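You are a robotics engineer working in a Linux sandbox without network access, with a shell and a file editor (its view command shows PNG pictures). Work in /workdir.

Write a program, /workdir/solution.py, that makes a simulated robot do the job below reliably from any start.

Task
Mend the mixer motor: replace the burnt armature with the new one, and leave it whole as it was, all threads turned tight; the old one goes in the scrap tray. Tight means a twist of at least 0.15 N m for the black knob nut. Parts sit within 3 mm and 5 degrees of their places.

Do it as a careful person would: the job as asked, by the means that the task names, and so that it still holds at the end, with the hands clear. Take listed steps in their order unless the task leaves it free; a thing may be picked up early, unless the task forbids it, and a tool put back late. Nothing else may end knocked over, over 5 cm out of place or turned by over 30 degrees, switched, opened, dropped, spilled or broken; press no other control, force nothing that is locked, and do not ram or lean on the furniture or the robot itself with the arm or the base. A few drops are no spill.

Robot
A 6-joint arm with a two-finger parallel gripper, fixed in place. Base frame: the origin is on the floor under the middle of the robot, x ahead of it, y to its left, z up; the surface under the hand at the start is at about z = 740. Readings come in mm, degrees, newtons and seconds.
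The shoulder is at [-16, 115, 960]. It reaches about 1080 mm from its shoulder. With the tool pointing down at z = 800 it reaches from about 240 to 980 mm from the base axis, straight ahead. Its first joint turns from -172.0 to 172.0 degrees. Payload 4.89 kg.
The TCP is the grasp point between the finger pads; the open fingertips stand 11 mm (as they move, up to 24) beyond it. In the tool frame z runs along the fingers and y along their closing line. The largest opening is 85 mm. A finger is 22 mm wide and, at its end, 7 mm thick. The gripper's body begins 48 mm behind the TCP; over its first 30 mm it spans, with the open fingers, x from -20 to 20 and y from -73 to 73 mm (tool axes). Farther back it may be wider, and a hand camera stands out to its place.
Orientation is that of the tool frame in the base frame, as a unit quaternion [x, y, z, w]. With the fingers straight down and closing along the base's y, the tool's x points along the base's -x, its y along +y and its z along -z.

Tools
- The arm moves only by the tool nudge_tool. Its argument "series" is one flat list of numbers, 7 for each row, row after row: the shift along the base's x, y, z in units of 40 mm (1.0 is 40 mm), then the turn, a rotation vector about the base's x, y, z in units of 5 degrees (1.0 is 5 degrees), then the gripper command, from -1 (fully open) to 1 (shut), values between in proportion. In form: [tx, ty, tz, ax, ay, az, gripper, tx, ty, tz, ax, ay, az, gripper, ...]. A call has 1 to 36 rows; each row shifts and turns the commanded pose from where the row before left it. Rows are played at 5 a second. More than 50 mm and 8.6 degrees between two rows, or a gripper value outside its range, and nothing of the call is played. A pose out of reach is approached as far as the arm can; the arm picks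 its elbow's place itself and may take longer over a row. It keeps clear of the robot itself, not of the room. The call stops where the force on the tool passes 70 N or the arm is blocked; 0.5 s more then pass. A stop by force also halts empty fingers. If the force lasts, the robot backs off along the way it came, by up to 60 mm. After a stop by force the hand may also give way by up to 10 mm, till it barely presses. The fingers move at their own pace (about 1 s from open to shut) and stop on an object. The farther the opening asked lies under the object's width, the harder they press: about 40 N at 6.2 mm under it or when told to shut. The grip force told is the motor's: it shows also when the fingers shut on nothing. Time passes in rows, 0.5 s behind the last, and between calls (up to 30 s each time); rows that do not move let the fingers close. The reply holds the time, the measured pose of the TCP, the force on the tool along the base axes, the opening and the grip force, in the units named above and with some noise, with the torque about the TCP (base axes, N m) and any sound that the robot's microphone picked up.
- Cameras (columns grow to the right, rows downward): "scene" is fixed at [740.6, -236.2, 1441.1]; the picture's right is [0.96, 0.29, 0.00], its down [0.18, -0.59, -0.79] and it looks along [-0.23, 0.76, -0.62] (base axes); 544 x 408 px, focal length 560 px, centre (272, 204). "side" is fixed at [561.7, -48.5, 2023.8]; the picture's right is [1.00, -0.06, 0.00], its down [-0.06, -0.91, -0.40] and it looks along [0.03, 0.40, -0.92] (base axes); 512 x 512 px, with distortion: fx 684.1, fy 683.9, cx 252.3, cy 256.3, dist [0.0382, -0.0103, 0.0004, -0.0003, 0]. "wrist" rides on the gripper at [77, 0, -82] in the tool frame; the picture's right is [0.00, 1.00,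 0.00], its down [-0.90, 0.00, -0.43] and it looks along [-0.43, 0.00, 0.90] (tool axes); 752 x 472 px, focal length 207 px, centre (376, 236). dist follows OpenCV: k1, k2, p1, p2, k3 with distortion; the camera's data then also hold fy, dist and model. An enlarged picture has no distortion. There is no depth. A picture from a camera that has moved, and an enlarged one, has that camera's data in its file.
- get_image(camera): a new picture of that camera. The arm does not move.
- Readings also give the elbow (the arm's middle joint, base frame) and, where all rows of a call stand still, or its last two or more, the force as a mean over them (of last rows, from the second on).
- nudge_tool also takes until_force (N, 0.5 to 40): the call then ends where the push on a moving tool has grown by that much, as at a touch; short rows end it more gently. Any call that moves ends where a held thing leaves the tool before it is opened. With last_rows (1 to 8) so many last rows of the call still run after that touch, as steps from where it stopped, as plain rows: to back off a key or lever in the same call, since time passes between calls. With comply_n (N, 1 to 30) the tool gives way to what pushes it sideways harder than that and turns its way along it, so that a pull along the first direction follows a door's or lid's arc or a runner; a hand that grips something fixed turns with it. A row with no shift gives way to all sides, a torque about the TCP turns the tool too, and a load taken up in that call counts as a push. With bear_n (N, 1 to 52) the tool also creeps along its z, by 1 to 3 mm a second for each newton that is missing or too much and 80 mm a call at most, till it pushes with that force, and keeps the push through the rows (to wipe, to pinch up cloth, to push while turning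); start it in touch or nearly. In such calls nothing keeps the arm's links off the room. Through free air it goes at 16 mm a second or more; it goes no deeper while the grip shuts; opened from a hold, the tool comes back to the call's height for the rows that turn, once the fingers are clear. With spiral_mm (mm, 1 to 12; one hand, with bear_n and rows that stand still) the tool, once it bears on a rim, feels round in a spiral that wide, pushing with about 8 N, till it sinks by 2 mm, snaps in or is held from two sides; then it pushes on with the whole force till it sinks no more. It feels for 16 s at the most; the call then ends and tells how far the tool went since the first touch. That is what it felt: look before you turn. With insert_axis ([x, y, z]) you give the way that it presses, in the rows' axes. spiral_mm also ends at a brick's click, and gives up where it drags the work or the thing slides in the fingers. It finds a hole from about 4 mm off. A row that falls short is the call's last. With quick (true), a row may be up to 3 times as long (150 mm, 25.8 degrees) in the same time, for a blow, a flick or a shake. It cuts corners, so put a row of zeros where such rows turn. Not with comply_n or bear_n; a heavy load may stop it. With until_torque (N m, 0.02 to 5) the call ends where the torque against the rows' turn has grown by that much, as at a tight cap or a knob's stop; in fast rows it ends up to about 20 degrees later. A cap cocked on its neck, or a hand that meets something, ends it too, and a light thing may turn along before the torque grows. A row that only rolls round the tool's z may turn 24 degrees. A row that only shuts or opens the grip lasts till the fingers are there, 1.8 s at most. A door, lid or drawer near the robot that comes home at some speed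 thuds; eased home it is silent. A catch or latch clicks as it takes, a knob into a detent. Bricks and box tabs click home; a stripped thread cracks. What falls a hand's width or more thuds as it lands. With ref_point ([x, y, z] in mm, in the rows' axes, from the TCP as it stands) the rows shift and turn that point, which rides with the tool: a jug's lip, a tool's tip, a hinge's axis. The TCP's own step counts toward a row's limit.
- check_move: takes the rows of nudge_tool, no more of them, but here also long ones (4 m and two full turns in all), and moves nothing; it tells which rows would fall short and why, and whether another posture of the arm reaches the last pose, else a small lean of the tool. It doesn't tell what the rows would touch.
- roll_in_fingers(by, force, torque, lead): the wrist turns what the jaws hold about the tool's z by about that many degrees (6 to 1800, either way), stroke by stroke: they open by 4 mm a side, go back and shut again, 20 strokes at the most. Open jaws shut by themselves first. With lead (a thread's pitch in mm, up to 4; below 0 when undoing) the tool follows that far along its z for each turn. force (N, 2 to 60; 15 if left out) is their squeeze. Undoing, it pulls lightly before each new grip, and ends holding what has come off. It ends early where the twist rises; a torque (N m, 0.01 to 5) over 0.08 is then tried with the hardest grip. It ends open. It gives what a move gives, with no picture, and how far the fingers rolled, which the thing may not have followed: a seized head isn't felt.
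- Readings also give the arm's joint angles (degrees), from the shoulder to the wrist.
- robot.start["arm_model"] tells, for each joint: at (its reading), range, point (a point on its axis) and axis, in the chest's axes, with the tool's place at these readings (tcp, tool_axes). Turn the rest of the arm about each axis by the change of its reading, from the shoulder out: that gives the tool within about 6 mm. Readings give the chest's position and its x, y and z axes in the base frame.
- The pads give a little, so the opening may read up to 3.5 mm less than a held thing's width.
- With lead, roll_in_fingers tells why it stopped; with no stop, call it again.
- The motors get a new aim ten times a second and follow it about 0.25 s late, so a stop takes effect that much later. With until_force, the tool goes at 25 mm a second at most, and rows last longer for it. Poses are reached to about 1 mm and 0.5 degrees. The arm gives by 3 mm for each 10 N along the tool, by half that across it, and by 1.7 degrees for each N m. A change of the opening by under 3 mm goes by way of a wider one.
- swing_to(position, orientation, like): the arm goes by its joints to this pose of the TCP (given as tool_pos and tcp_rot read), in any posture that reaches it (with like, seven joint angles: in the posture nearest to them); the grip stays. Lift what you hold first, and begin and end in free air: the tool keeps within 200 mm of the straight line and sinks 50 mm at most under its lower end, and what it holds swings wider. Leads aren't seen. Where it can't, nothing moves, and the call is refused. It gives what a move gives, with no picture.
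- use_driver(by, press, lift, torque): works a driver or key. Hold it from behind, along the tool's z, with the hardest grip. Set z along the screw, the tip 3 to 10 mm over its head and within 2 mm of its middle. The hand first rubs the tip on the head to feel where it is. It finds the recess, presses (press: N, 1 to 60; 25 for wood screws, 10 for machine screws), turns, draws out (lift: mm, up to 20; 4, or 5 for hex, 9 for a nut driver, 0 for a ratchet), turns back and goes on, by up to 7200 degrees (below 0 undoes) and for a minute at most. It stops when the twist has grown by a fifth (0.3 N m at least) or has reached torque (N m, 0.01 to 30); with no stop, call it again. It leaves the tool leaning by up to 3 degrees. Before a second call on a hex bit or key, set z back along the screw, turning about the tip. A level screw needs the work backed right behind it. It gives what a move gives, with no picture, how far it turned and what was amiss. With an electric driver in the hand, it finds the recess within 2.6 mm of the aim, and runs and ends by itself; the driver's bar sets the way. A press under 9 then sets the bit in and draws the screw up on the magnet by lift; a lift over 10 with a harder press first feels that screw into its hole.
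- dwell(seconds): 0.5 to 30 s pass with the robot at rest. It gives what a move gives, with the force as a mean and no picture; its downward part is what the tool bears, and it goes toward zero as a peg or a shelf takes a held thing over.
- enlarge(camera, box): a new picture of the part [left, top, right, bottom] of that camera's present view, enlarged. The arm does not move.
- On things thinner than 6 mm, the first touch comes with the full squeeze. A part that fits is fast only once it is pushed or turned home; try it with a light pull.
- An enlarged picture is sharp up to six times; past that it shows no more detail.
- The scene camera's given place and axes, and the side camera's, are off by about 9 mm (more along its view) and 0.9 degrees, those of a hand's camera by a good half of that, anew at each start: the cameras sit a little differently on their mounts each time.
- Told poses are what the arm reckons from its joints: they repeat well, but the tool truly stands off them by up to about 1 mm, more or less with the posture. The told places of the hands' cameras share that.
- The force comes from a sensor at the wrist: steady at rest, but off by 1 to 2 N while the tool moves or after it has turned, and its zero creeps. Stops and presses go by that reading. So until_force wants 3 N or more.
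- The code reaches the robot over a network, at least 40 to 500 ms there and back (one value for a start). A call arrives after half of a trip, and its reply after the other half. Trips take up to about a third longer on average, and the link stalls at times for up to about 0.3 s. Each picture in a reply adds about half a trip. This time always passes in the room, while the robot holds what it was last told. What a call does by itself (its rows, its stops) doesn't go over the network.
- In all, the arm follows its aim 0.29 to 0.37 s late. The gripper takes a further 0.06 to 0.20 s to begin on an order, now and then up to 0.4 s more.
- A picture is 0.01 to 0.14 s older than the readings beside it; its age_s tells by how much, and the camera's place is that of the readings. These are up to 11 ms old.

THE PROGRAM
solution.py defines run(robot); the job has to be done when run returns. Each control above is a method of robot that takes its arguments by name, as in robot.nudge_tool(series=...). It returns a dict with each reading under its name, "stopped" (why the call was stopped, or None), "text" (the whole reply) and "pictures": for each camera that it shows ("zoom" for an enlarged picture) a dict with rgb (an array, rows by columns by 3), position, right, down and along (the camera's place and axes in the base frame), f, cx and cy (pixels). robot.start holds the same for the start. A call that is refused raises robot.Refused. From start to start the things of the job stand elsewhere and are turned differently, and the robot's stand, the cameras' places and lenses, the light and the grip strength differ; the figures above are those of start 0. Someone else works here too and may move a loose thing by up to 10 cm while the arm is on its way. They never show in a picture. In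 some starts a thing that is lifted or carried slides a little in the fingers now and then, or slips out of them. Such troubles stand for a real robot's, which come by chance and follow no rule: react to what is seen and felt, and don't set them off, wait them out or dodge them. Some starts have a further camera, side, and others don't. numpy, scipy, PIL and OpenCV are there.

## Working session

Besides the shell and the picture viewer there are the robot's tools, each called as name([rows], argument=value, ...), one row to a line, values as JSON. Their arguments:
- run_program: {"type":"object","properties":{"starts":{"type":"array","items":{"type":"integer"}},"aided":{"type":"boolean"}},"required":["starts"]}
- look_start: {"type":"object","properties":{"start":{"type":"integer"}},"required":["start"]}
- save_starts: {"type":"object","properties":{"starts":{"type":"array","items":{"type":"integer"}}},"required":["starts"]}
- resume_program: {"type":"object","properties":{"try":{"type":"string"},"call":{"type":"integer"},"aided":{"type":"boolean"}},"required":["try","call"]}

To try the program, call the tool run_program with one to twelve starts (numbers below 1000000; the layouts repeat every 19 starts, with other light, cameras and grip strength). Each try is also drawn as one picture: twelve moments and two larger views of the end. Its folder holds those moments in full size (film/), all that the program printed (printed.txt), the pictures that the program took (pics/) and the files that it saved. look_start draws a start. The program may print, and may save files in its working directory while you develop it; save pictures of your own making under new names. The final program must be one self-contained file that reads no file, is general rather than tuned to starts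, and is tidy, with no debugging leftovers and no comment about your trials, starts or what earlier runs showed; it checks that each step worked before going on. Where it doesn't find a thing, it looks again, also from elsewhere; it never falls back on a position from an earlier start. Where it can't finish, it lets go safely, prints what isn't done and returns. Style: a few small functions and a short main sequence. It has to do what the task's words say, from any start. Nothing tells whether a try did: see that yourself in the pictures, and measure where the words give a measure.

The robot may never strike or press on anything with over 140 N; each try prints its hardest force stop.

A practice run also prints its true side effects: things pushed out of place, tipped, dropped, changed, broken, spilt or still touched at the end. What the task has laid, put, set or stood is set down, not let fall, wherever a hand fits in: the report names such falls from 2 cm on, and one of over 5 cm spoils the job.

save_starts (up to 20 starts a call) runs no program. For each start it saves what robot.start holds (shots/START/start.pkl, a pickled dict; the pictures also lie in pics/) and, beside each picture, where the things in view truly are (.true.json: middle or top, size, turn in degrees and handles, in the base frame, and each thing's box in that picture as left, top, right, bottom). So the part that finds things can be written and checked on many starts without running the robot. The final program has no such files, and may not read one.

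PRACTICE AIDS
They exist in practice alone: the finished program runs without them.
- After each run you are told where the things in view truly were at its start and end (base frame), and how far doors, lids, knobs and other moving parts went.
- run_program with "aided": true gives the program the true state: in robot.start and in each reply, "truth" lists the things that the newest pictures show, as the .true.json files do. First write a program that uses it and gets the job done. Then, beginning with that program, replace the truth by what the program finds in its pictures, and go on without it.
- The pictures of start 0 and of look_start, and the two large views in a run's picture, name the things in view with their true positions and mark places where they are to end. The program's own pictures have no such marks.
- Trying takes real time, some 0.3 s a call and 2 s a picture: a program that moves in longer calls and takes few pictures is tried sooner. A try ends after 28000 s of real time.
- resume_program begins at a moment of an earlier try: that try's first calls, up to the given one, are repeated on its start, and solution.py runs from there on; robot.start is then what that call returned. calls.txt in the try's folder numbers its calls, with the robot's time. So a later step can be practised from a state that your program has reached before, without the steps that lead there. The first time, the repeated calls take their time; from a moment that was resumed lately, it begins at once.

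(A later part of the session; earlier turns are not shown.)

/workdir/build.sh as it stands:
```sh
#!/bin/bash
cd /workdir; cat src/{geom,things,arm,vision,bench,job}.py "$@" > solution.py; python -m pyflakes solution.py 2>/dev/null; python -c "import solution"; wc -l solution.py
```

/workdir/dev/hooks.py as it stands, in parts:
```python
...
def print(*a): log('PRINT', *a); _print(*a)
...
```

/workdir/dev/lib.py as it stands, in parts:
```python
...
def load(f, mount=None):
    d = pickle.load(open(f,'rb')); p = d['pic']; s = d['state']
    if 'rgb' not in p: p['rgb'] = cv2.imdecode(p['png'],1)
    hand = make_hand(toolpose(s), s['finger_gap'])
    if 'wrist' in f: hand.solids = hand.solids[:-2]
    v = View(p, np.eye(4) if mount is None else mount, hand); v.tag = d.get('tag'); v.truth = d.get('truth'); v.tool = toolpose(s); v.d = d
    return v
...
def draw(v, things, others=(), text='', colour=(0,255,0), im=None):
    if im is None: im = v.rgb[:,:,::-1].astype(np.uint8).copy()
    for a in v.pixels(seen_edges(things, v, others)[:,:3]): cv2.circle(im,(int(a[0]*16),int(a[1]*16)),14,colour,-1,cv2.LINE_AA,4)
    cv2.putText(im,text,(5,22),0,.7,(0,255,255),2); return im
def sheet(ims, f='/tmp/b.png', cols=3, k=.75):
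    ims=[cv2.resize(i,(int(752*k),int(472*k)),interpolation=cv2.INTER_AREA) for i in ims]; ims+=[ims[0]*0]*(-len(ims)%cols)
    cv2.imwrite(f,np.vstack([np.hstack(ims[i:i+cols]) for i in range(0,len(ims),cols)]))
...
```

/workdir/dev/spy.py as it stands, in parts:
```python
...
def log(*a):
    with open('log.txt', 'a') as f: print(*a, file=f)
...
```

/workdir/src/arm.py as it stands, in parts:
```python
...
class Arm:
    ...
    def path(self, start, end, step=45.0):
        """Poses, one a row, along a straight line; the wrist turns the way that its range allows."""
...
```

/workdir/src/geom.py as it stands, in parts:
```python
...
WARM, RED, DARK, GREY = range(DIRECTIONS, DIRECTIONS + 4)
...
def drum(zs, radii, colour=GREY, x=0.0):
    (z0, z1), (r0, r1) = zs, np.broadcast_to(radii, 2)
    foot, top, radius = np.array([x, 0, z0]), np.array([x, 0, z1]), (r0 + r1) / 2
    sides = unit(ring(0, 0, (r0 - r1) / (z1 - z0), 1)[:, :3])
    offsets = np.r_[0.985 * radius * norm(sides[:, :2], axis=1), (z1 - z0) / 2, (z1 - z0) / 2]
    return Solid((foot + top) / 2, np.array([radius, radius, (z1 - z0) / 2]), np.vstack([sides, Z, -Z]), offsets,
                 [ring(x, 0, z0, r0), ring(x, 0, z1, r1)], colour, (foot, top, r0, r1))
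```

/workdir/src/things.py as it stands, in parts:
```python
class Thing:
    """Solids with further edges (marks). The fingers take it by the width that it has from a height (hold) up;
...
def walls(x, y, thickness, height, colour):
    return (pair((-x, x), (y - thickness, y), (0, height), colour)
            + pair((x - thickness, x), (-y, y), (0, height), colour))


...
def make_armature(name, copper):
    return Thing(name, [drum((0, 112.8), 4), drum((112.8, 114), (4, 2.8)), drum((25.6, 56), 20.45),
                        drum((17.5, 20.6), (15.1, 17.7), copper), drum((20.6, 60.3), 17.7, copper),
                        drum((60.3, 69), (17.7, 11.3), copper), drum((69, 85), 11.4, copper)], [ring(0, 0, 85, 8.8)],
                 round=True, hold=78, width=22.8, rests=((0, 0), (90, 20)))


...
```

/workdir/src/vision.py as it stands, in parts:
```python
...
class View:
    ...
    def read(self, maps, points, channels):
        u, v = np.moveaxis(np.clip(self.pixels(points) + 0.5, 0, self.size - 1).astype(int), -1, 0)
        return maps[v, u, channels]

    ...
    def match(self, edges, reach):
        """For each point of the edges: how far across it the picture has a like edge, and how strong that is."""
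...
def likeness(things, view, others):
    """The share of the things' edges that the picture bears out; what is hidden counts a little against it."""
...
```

run_program(starts=[0,1,8,13], aided=true)

```text
start 0: the program crashed; ended at 0 s after 0 calls; force stops 0; side effects: none; picture: runs/011_start0/film.png
truly, at the start (base frame, mm): new armature middle [781.0, 332.0, 803.0], turned -63.0 degrees; bearing bridge middle [574.0, 348.0, 837.0], turned -45.0 degrees; black knob nut middle [546.0, 376.0, 858.0], turned -45.0 degrees; black knob nut middle [602.0, 320.0, 858.0], turned -45.0 degrees; burnt armature middle [574.0, 348.0, 807.0], turned -45.0 degrees; mixer scrap top [617.0, 518.0, 744.0], turned 121.0 degrees; mixer motor frame middle [574.0, 348.0, 802.0], turned -45.0 degrees; lock nut middle [334.0, 567.0, 747.0], turned -45.0 degrees; canopy middle [419.0, 638.0, 774.0], turned -45.0 degrees; thumb nut middle [293.0, 608.0, 752.0], turned -45.0 degrees; scrap tray middle [617.0, 518.0, 755.0], turned 121.0 degrees
truly, at the end (base frame, mm): new armature middle [781.0, 332.0, 803.0], turned -63.0 degrees; bearing bridge middle [574.0, 348.0, 837.0], turned -45.0 degrees; black knob nut middle [546.0, 376.0, 858.0], turned -45.0 degrees; black knob nut middle [602.0, 320.0, 858.0], turned -45.0 degrees; burnt armature middle [574.0, 348.0, 807.0], turned -45.0 degrees; mixer scrap top [617.0, 518.0, 744.0], turned 121.0 degrees; mixer motor frame middle [574.0, 348.0, 802.0], turned -45.0 degrees; lock nut middle [334.0, 567.0, 747.0], turned -45.0 degrees; canopy middle [419.0, 638.0, 774.0], turned -45.0 degrees; thumb nut middle [293.0, 608.0, 752.0], turned -45.0 degrees; scrap tray middle [617.0, 518.0,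 755.0], turned 121.0 degrees
Traceback (most recent call last):
  File "solution.py", line 952, in run
    SPY.append(Spy(robot)); _run(SPY[0])
                            ~~~~^^^^^^^^
  File "solution.py", line 892, in run
    job.do(job.survey)
    ~~~~~~^^^^^^^^^^^^
  File "solution.py", line 947, in _logged_do
    log('STEP', step.__name__, [t.name for t in things], 'frame', pp(self.frame.pose))
    ~~~^^^^^^^^^^^^^^^^^^^^^^^^^^^^^^^^^^^^^^^^^^^^^^^^^^^^^^^^^^^^^^^^^^^^^^^^^^^^^^^
  File "solution.py", line 909, in log
    with open('log.txt', 'a') as f: print(*a, file=f)
                                    ~~~~~^^^^^^^^^^^^
TypeError: print() got an unexpected keyword argument 'file'

start 1: the program crashed; ended at 0 s after 0 calls; force stops 0; side effects: none; picture: runs/011_start1/film.png
truly, at the start (base frame, mm): new armature middle [646.0, 436.0, 803.0], turned -42.0 degrees; bearing bridge middle [468.0, 454.0, 837.0], turned -45.0 degrees; black knob nut middle [440.0, 482.0, 858.0], turned -45.0 degrees; black knob nut middle [496.0, 426.0, 858.0], turned -45.0 degrees; burnt armature middle [468.0, 454.0, 807.0], turned -45.0 degrees; mixer scrap top [491.0, 644.0, 744.0], turned 44.0 degrees
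truly, at the end (base frame, mm): new armature middle [646.0, 436.0, 803.0], turned -42.0 degrees; bearing bridge middle [468.0, 454.0, 837.0], turned -45.0 degrees; black knob nut middle [440.0, 482.0, 858.0], turned -45.0 degrees; black knob nut middle [496.0, 426.0, 858.0], turned -45.0 degrees; burnt armature middle [468.0, 454.0, 807.0], turned -45.0 degrees; mixer scrap top [491.0, 644.0, 744.0], turned 44.0 degrees
Traceback (most recent call last):
  File "solution.py", line 952, in run
    SPY.append(Spy(robot)); _run(SPY[0])
                            ~~~~^^^^^^^^
  File "solution.py", line 892, in run
    job.do(job.survey)
    ~~~~~~^^^^^^^^^^^^
  File "solution.py", line 947, in _logged_do
    log('STEP', step.__name__, [t.name for t in things], 'frame', pp(self.frame.pose))
    ~~~^^^^^^^^^^^^^^^^^^^^^^^^^^^^^^^^^^^^^^^^^^^^^^^^^^^^^^^^^^^^^^^^^^^^^^^^^^^^^^^
  File "solution.py", line 909, in log
    with open('log.txt', 'a') as f: print(*a, file=f)
                                    ~~~~~^^^^^^^^^^^^
TypeError: print() got an unexpected keyword argument 'file'

start 8: the program crashed; ended at 0 s after 0 calls; force stops 0; side effects: none; picture: runs/011_start8/film.png
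truly, at the start (base frame, mm): new armature middle [784.0, 617.0, 803.0], turned -46.0 degrees; bearing bridge middle [503.0, 560.0, 837.0], turned -45.0 degrees; black knob nut middle [475.0, 588.0, 858.0], turned -45.0 degrees; black knob nut middle [532.0, 532.0, 858.0], turned -45.0 degrees; burnt armature middle [503.0, 560.0, 807.0], turned -45.0 degrees; mixer scrap top [446.0, 729.0, 744.0], turned 116.0 degrees; lock nut middle [263.0, 779.0, 747.0], turned -45.0 degrees; thumb nut middle [222.0, 820.0, 752.0], turned -45.0 degrees; mixer motor frame middle [503.0, 560.0, 802.0], turned -45.0 degrees; thumb nut middle [182.0, 860.0, 752.0], turned -45.0 degrees; canopy middle [348.0, 850.0, 774.0], turned -45.0 degrees; scrap tray middle [446.0, 729.0, 755.0], turned 116.0 degrees
truly, at the end (base frame, mm): new armature middle [784.0, 617.0, 803.0], turned -46.0 degrees; bearing bridge middle [503.0, 560.0, 837.0], turned -45.0 degrees; black knob nut middle [475.0, 588.0, 858.0], turned -45.0 degrees; black knob nut middle [532.0, 532.0, 858.0], turned -45.0 degrees; burnt armature middle [503.0, 560.0, 807.0], turned -45.0 degrees; mixer scrap top [446.0, 729.0, 744.0], turned 116.0 degrees; lock nut middle [263.0, 779.0, 747.0], turned -45.0 degrees; thumb nut middle [222.0, 820.0, 752.0], turned -45.0 degrees; mixer motor frame middle [503.0, 560.0, 802.0], turned -45.0 degrees; thumb nut middle [182.0, 860.0, 752.0], turned -45.0 degrees; canopy middle [348.0, 850.0, 774.0], turned -45.0 degrees; scrap tray middle [446.0, 729.0, 755.0], turned 116.0 degrees
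Traceback (most recent call last):
  File "solution.py", line 952, in run
    SPY.append(Spy(robot)); _run(SPY[0])
                            ~~~~^^^^^^^^
  File "solution.py", line 892, in run
    job.do(job.survey)
    ~~~~~~^^^^^^^^^^^^
  File "solution.py", line 947, in _logged_do
    log('STEP', step.__name__, [t.name for t in things], 'frame', pp(self.frame.pose))
    ~~~^^^^^^^^^^^^^^^^^^^^^^^^^^^^^^^^^^^^^^^^^^^^^^^^^^^^^^^^^^^^^^^^^^^^^^^^^^^^^^^
  File "solution.py", line 909, in log
    with open('log.txt', 'a') as f: print(*a, file=f)
                                    ~~~~~^^^^^^^^^^^^
TypeError: print() got an unexpected keyword argument 'file'

start 13: the program crashed; ended at 0 s after 0 calls; force stops 0; side effects: none; picture: runs/011_start13/film.png
truly, at the start (base frame, mm): new armature middle [781.0, 490.0, 803.0], turned -24.0 degrees; bearing bridge middle [680.0, 454.0, 837.0], turned -45.0 degrees; black knob nut middle [652.0, 483.0, 858.0], turned -45.0 degrees; black knob nut middle [708.0, 426.0, 858.0], turned -45.0 degrees; burnt armature middle [680.0, 454.0, 807.0], turned -45.0 degrees; mixer scrap top [728.0, 629.0, 744.0], turned -40.0 degrees; mixer motor frame middle [680.0, 454.0, 802.0], turned -45.0 degrees
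truly, at the end (base frame, mm): new armature middle [781.0, 490.0, 803.0], turned -24.0 degrees; bearing bridge middle [680.0, 454.0, 837.0], turned -45.0 degrees; black knob nut middle [652.0, 483.0, 858.0], turned -45.0 degrees; black knob nut middle [708.0, 426.0, 858.0], turned -45.0 degrees; burnt armature middle [680.0, 454.0, 807.0], turned -45.0 degrees; mixer scrap top [728.0, 629.0, 744.0], turned -40.0 degrees; mixer motor frame middle [680.0, 454.0, 802.0], turned -45.0 degrees
Traceback (most recent call last):
  File "solution.py", line 952, in run
    SPY.append(Spy(robot)); _run(SPY[0])
                            ~~~~^^^^^^^^
  File "solution.py", line 892, in run
    job.do(job.survey)
    ~~~~~~^^^^^^^^^^^^
  File "solution.py", line 947, in _logged_do
    log('STEP', step.__name__, [t.name for t in things], 'frame', pp(self.frame.pose))
    ~~~^^^^^^^^^^^^^^^^^^^^^^^^^^^^^^^^^^^^^^^^^^^^^^^^^^^^^^^^^^^^^^^^^^^^^^^^^^^^^^^
  File "solution.py", line 909, in log
    with open('log.txt', 'a') as f: print(*a, file=f)
                                    ~~~~~^^^^^^^^^^^^
TypeError: print() got an unexpected keyword argument 'file'
```

```bash
cd /workdir && sed -i "s/as f: print(\*a, file=f)/as f: f.write(' '.join(map(str, a)) + '\\\\n')/" dev/spy.py && grep -n "log.txt" dev/spy.py && ./build.sh dev/spy.py dev/hooks.py && cat > dev/show.py <<'EOF'
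"""show.py run [from [to]] : compact log"""
import sys,re
run=sys.argv[1]; a=int(sys.argv[2]) if len(sys.argv)>2 else 0; b=int(sys.argv[3]) if len(sys.argv)>3 else 10**6; n=0
for l in open(f'/workdir/runs/{run}/log.txt'):
    m=re.match(r'(\d+) ',l)
    if m: n=int(m[1])
    if not a<=n<=b: continue
    l=l.rstrip().replace('nudge ','n').replace("'until_force': ",'uf').replace('the force on the tool changed by as much as was asked','TOUCH').replace("'",'').replace(', ',',')
    l=re.sub(r' +',' ',re.sub(r'\.0\b','',l)); l=re.sub(r' t [\d.]+| Tz \S+| j7 \S+','',l)
    print(l[:230])
EOF
```

```text
6:    with open('log.txt', 'a') as f: f.write(' '.join(map(str, a)) + '\n')
952 solution.py
```

run_program(starts=[8], aided=true)

```text
start 8: the program ran to its end; ended at 1135 s after 296 calls; force stops 0; side effects: none; picture: runs/012_start8/film.png
truly, at the start (base frame, mm): new armature middle [784.0, 617.0, 803.0], turned -46.0 degrees; bearing bridge middle [503.0, 560.0, 837.0], turned -45.0 degrees; black knob nut middle [475.0, 588.0, 858.0], turned -45.0 degrees; black knob nut middle [532.0, 532.0, 858.0], turned -45.0 degrees; burnt armature middle [503.0, 560.0, 807.0], turned -45.0 degrees; mixer scrap top [446.0, 729.0, 744.0], turned 116.0 degrees; lock nut middle [263.0, 779.0, 747.0], turned -45.0 degrees; thumb nut middle [222.0, 820.0, 752.0], turned -45.0 degrees; mixer motor frame middle [503.0, 560.0, 802.0], turned -45.0 degrees; thumb nut middle [182.0, 860.0, 752.0], turned -45.0 degrees; canopy middle [348.0, 850.0, 774.0], turned -45.0 degrees; scrap tray middle [446.0, 729.0, 755.0], turned 116.0 degrees
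truly, at the end (base frame, mm): new armature middle [784.0, 617.0, 803.0], turned -46.0 degrees; bearing bridge middle [322.0, 528.0, 753.0], turned -45.0 degrees; black knob nut middle [422.0, 459.0, 750.0], turned -176.0 degrees; black knob nut middle [491.0, 408.0, 750.0], turned 173.0 degrees; burnt armature middle [504.0, 559.0, 807.0], turned -45.0 degrees; mixer scrap top [446.0, 729.0, 744.0], turned 116.0 degrees; mixer motor frame middle [504.0, 559.0, 802.0], turned -45.0 degrees; scrap tray middle [446.0, 729.0, 755.0], turned 116.0 degrees; armature stand middle [784.0, 617.0, 749.0], turned -46.0 degrees; canopy middle [348.0, 850.0, 774.0], turned -45.0 degrees; leaflet middle [785.0, 828.0, 873.0], turned -45.0 degrees; lock nut middle [263.0, 779.0, 747.0], turned -45.0 degrees
scrap: the burnt armature is no longer where it was
scrap: the burnt armature is not to be seen
scrap: the burnt armature is not to be seen
scrap: the burnt armature is not to be seen
not done
```

```bash
cd /workdir; sed -i "s/for t in r.get('truth', \[\]) if 'centre' in t and t\['name'\]\[:4\] in (.*)\] or '')/for t in r.get('truth', []) if 0] or '')/" dev/spy.py; python dev/show.py 012_start8 0 130 | grep -v " pic " | awk 'NR<62 || /SEE|STEP|PRINT/'
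```

```text
STEP survey [] frame [0. 0. 0.] tilt 0 yaw 0
2 n18 [440.6,731.1,1039.3] h63 l0.2 F [-2.8,3.9,5] gap 85.2 0.1
 SEE scrap tray 0.71 [448.1 726.2 740. ] tilt 0 yaw 25.5 mid [448.1 726.2 754.8]
6 n10 [475.4,578.8,1038.8] h54 l0.1 F [-1.7,3.3,4.2] gap 85.2 0.1
 SEE armature stand 0.42 [505.2 557.8 740. ] tilt 0 yaw 0 mid [505.2 557.8 749. ]
 SEE armature stand 0.13 [395.8 680.7 740. ] tilt 0 yaw 0 mid [395.8 680.7 749. ]
10 n27 [677.9,138.6,1039.3] h13 l0.1 F [-0.6,-0.2,1.8] gap 85.2 0.1
 SEE armature stand 0.08 [608.5 247.3 740. ] tilt 0 yaw 0 mid [608.5 247.3 749. ]
 SEE armature stand 0.04 [664. 291.4 740. ] tilt 0 yaw 0 mid [664. 291.4 749. ]
14 n7 [741.5,208.3,1039] h17 l0.3 F [-0.4,0.2,1.7] gap 85.2 0.1
 SEE armature stand 0.14 [750.5 388.6 740. ] tilt 0 yaw 0 mid [750.5 388.6 749. ]
 SEE armature stand 0.06 [725.1 352.1 740. ] tilt 0 yaw -0 mid [725.1 352.1 749. ]
 SEE armature stand 0.07 [638.1 266.1 740. ] tilt 0 yaw 0 mid [638.1 266.1 749. ]
20 n20 [693.8,561.5,1038.9] h122 l0.1 F [-4.1,6.6,8] gap 85.2 0
 SEE armature stand 0.77 [786.4 616.4 740. ] tilt 0 yaw -0 mid [786.4 616.4 749. ]
24 n12 [495.5,565.2,1039] h52 l0.2 F [-2.2,3.3,3.3] gap 85.2 0
 SEE motor 0.67 [504.8 557.5 740. ] tilt 0 yaw 135 mid [504.8 557.5 750. ]
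27 n20 [486.8,576.2,915.3] h-94 l0.3 F [4.4,-5.9,-5.6] gap 85.2 0
29 n13 [521,542.3,914.5] h-5 l0.3 F [-0.6,-0.6,0.5] gap 85.2 0.1
31 n13 [486.5,576.5,915.1] h86 l0.4 F [-2.9,4.2,5.6] gap 85.2 0
33 n13 [521,542.2,915] h176 l0.4 F [-5.7,7.5,8.7] gap 85.2 0.1
 CAL 0.84 [503.6 559.5 740. ] tilt 0 yaw 134.7 [ 1.45 1.63 -5.09] [-0.15 0.25 0.08]
STEP park [knob nut] frame [503.6 559.5 740. ] tilt 0 yaw 134.7
35 n17 [421.6,459.7,1039.2] h51 l0.3 F [-1.4,2.6,3.6] gap 85.2 0
37 n11 [473.7,590.1,931.3] h-1 l0.1 F [-0.3,-0.9,0.3] gap 70.5 0
 SEE knob nut 0.90 [475.4 587.9 848. ] tilt 0 yaw 134.7 mid [475.4 587.9 858. ]
39 n1 [473.7,589.7,921.9] h-1 l0.1 F [-0.1,-0.3,1.3] gap 38.4 0.1
40 n1 [475.4,588.8,921.9] h-0 l0.1 F [-0.3,-0.6,1] gap 38.4 0.2
41 n1 [474.9,587.8,921.7] h-0 l0.1 F [-0.2,-0.4,1.1] gap 38.4 0.1
42 n1 [475,588,921.3] h-1 l0.4 F [-0.1,-0.1,0.6] gap 38.4 0.1
43 n9 {uf6} [475.3,588,876.1] h-1 l0.1 F [0.6,0.3,0.3] gap 38.4 0.1
44 n1 [475.2,588,876.2] h-1 l0.1 F [0.2,0.4,0.1] gap 38.4 0.2
45 n1 [475.3,588.1,876.3] h-0 l0.1 F [0.2,0.5,0.1] gap 24.3 30.5
46 roll_ 0 {by: -1800,lead: -0.8,torque: 0.6} [475,588,879.2] h-161 l0.8 F [-5.1,8.1,7] gap 37.2 0 [fingers rolled: -920,strokes: 6]
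47 roll_ 0 {by: -1800,lead: -0.8,torque: 0.6} [475.6,588.3,881.1] h-162 l0.7 F [-4.8,7.3,7.3] gap 37.2 0.1 [fingers rolled: -720,strokes: 5]
48 roll_ 0 {by: -1800,lead: -0.8,torque: 0.6} [475.3,588,886.9] h-162 l0.6 F [-5.5,7.2,7.2] gap 24.3 30.7 it has come off its thread and is still held [fingers rolled: -540,strokes: 4]
49 n4 {uf15} [475.1,588.3,902.5] h-162 l0.6 F [0.4,0.4,0.2] gap 24.3 30.3
 SEE knob nut 0.93 [474.3 587.3 871.4] tilt 1.2 yaw -27.2 mid [474.1 587.3 881.4] slide [-1.2 0.7 2.8] [ 0.2 1.4 -0. ]
51 n23 [422.3,456.5,796.8] h45 l1.4 F [3.3,-3.8,-4.6] gap 24.3 30.7
 SEE knob nut 0.95 [423.1 457.2 765.7] tilt 0.7 yaw 179.6 mid [423.2 457.3 775.7] slide [ 0.5 -0.5 0. ] [-0. 0.7 0. ]
53 n3 [421.9,457.7,779.5] h45 l1.9 F [2.9,-3.9,-4.4] gap 24.3 30.6
54 n11 {uf4} [422.3,457.8,769.5] h45 l1.9 F [0,-0.2,0.1] gap 24.3 30.5 stopped in row 10: TOUCH
55 n1 [422.3,457.8,769.5] h45 l1.9 F [0.3,-0.5,-0.1] gap 38.1 0.1
56 n4 [422,457.8,824.7] h45 l1.9 F [1,-0.6,-0.6] gap 38.1 0.1
STEP park [knob nut] frame [503.6 559.5 740. ] tilt 0 yaw 134.7
57 n13 [421.9,457.4,1040.4] h51 l0.6 F [0,-0.6,-0.3] gap 85.2 0.1
59 n11 [531.5,531.3,932.1] h-0 l0.4 F [2.1,-3.5,-3] gap 70.5 0.1
 SEE knob nut 0.94 [531.7 531. 848. ] tilt 0 yaw 134.7 mid [531.7 531. 858. ]
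61 n1 [531.2,531.1,922.2] h-0 l0.4 F [2.5,-3.3,-2.5] gap 38.4 0
62 n1 [531.4,531.2,921.5] h-0 l0.3 F [2.1,-3.7,-2.8] gap 38.4 0
63 n10 {uf6} [531.2,531.3,876.3] h-0 l0.3 F [0.2,1.6,-0.1] gap 38.4 0.1
64 n1 [531.2,531.3,876.4] h-0 l0.3 F [0.3,1.6,-0.1] gap 38.4 0.1
65 n1 [531.2,531.3,876.4] h-0 l0.3 F [0.2,1.2,-0.4] gap 38.4 0.2
66 n1 [532.2,530.7,876.6] h-0 l0.3 F [0.9,1.4,-0.6] gap 38.4 0.1
67 n1 [532.1,530.9,877.6] h-0 l0.4 F [0.8,0.8,-0.4] gap 38.4 0
68 n1 [532.1,531.4,877.6] h-0 l0.3 F [0.4,3.2,-0.1] gap 24.3 31.5
69 roll_ 0 {by: -1800,lead: -0.8,torque: 0.6} [532,531.2,880.3] h-171 l0.4 F [-5.3,7.9,7.2] gap 36.3 0 [fingers rolled: -910,strokes: 6]
70 roll_ 0 {by: -1800,lead: -0.8,torque: 0.6} [532.5,530.7,882.2] h-171 l0.8 F [-4.7,8.2,7.7] gap 37.2 0 [fingers rolled: -720,strokes: 5]
71 roll_ 0 {by: -1800,lead: -0.8,torque: 0.6} [532,530.9,888.5] h-171 l0.6 F [-3.9,8.2,7.1] gap 24 31.2 it has come off its thread and is still held [fingers rolled: -540,strokes: 4]
72 n4 {uf15} [532,530.5,903.9] h-171 l0.6 F [-0.7,-0.5,-0.3] gap 24 30.8
 SEE knob nut 0.92 [529.9 530.2 870.2] tilt 1.3 yaw -36 mid [529.7 530.1 880.2] slide [-2.7 0.6 4.1] [ 0.1 1.3 -0. ]
 SEE knob nut 0.92 [492. 406.7 766.3] tilt 1.2 yaw 164.7 mid [492.2 406.8 776.3] slide [ 1. -0.6 -0.4] [-0.1 1.1 0. ]
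STEP park [bearing bridge] frame [503.6 559.5 740. ] tilt 0 yaw 134.7
 SEE bearing bridge 0.83 [503.7 559.1 824. ] tilt 0 yaw 134.6 mid [503.7 559.1 837.5]
 SEE bearing bridge 0.92 [503.3 558.6 869.6] tilt 0.2 yaw 134.5 mid [503.4 558.5 883.1] slide [-0.3 -0.3 -0.4] [-0. 0.2 0.1]
 SEE bearing bridge 0.88 [321.8 528.6 764.9] tilt 0.2 yaw 134.5 mid [321.9 528.5 778.4] slide [ 0.1 0. -0.1] [0. 0. 0.]
STEP scrap [burnt armature] frame [503.6 559.5 740. ] tilt 0 yaw 134.7
 SEE scrap tray 0.78 [444.9 728.3 740. ] tilt 0 yaw 24.9 mid [444.9 728.3 754.8]
 SEE burnt armature 0.00 [503.6 558.8 750. ] tilt 0 yaw 134.7 mid [503.6 558.8 807. ]
PRINT scrap: the burnt armature is no longer where it was
 SEE burnt armature 0.20 [466.8 579.9 760. ] tilt 90 yaw 73.1 mid [521.3 563.3 760. ]
 SEE burnt armature 0.00 [504.9 561. 740. ] tilt 0 yaw 0 mid [504.9 561. 797. ]
 SEE burnt armature 0.00 [507.5 562.8 740. ] tilt 0 yaw 0 mid [507.5 562.8 797. ]
 SEE burnt armature 0.19 [1009.9 439.3 760. ] tilt 90 yaw -131.4 mid [967.2 477. 760. ]
 SEE burnt armature 0.25 [889.7 463.6 760. ] tilt 90 yaw 49.3 mid [932.9 426.5 760. ]
 SEE burnt armature 0.16 [961.5 538.3 760. ] tilt 90 yaw 53.2 mid [1007.1 504.2 760. ]
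 SEE burnt armature 0.28 [927.5 479.1 760. ] tilt 90 yaw 53.3 mid [973.2 445. 760. ]
 SEE burnt armature 0.12 [1122.2 316.5 760. ] tilt 90 yaw -11.6 mid [1110.8 260.7 760. ]
 SEE burnt armature 0.15 [1036.9 395. 760. ] tilt 90 yaw -128 mid [992. 430. 760.]
 SEE burnt armature 0.27 [932.6 494.1 760. ] tilt 90 yaw 50.3 mid [976.4 457.7 760. ]
 SEE burnt armature 0.01 [1233.2 287.2 760. ] tilt 90 yaw -107.9 mid [1179. 304.7 760. ]
 SEE burnt armature 0.00 [1132.6 371.5 760. ] tilt 90 yaw -0 mid [1132.6 314.5 760. ]
 SEE burnt armature 0.00 [501.7 560.8 740. ] tilt 0 yaw -0 mid [501.7 560.8 797. ]
 SEE burnt armature 0.00 [501.7 560.8 740. ] tilt 0 yaw -0 mid [501.7 560.8 797. ]
 SEE burnt armature 0.00 [534.7 607.2 760. ] tilt 90 yaw -44.9 mid [494.5 566.8 760. ]
```

```bash
cd /workdir && cat >> dev/lib.py <<'EOF'
def make(name, pose):
    t = {'motor frame':make_frame,'bearing bridge':make_bridge,'knob nut':make_nut,'scrap tray':make_tray,'burnt armature':lambda:make_armature(name,DARK),'new armature':lambda:make_armature(name,RED),
         'armature stand':lambda:Thing(name,[drum((0,18),36,WARM)],round=True),'motor':lambda:Thing(name,walls(62,48,11.5,20,WARM))}[name]()
    t.pose=pose; return t
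def seen(run,n):
    s=pickle.load(open(f'/workdir/runs/{run}/s{n:03d}.pkl','rb')); v=load(f'/workdir/runs/{run}/z{n:03d}_wrist.pkl',s['mount'])
    return v,[make(*t) for t in s['things']],[make(*t) for t in s['others']],s
EOF
cat > dev/see.py <<'EOF'
"""see.py run:n ... : overlay of what was recognised"""
exec(open('/workdir/dev/lib.py').read()); ims=[]
for a in sys.argv[1:]:
    run,ns=a.split(':')
    for n in map(int,ns.split(',')):
        if os.path.exists(f'/workdir/runs/{run}/s{n:03d}.pkl'):
            v,th,ot,s=seen(run,n); ims.append(draw(v,th,ot,f'{run[9:]}:{n} {likeness(th,v,ot):.2f}'))
        else: ims.append(load(glob.glob(f'/workdir/runs/{run}/z{n:03d}_*.pkl')[0]).rgb[:,:,::-1].astype(np.uint8))
sheet(ims,cols=min(len(ims),2 if len(ims)==4 else 3),k=.7)
EOF
grep -B1 "SEE burnt" runs/012_start8/log.txt | head -2 | cut -c1-60; ls runs/012_start8/s0[89]*.pkl runs/012_start8/s1[01]*.pkl | xargs -n1 basename | tr '\n' ' '
```

```text
103  pic wrist  [('new a', 784, 617, 803, -46, 0), ('beari',
   SEE burnt armature 0.00 [503.6 558.8 750. ] tilt 0.0 yaw 
s083.pkl s092.pkl s094.pkl s101.pkl s103.pkl s107.pkl s108.pkl s109.pkl s113.pkl s114.pkl s115.pkl s118.pkl s119.pkl 
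```

```bash
cd /workdir && python dev/see.py 012_start8:103,101,92,73,36,83
```

```text
(no output)
```

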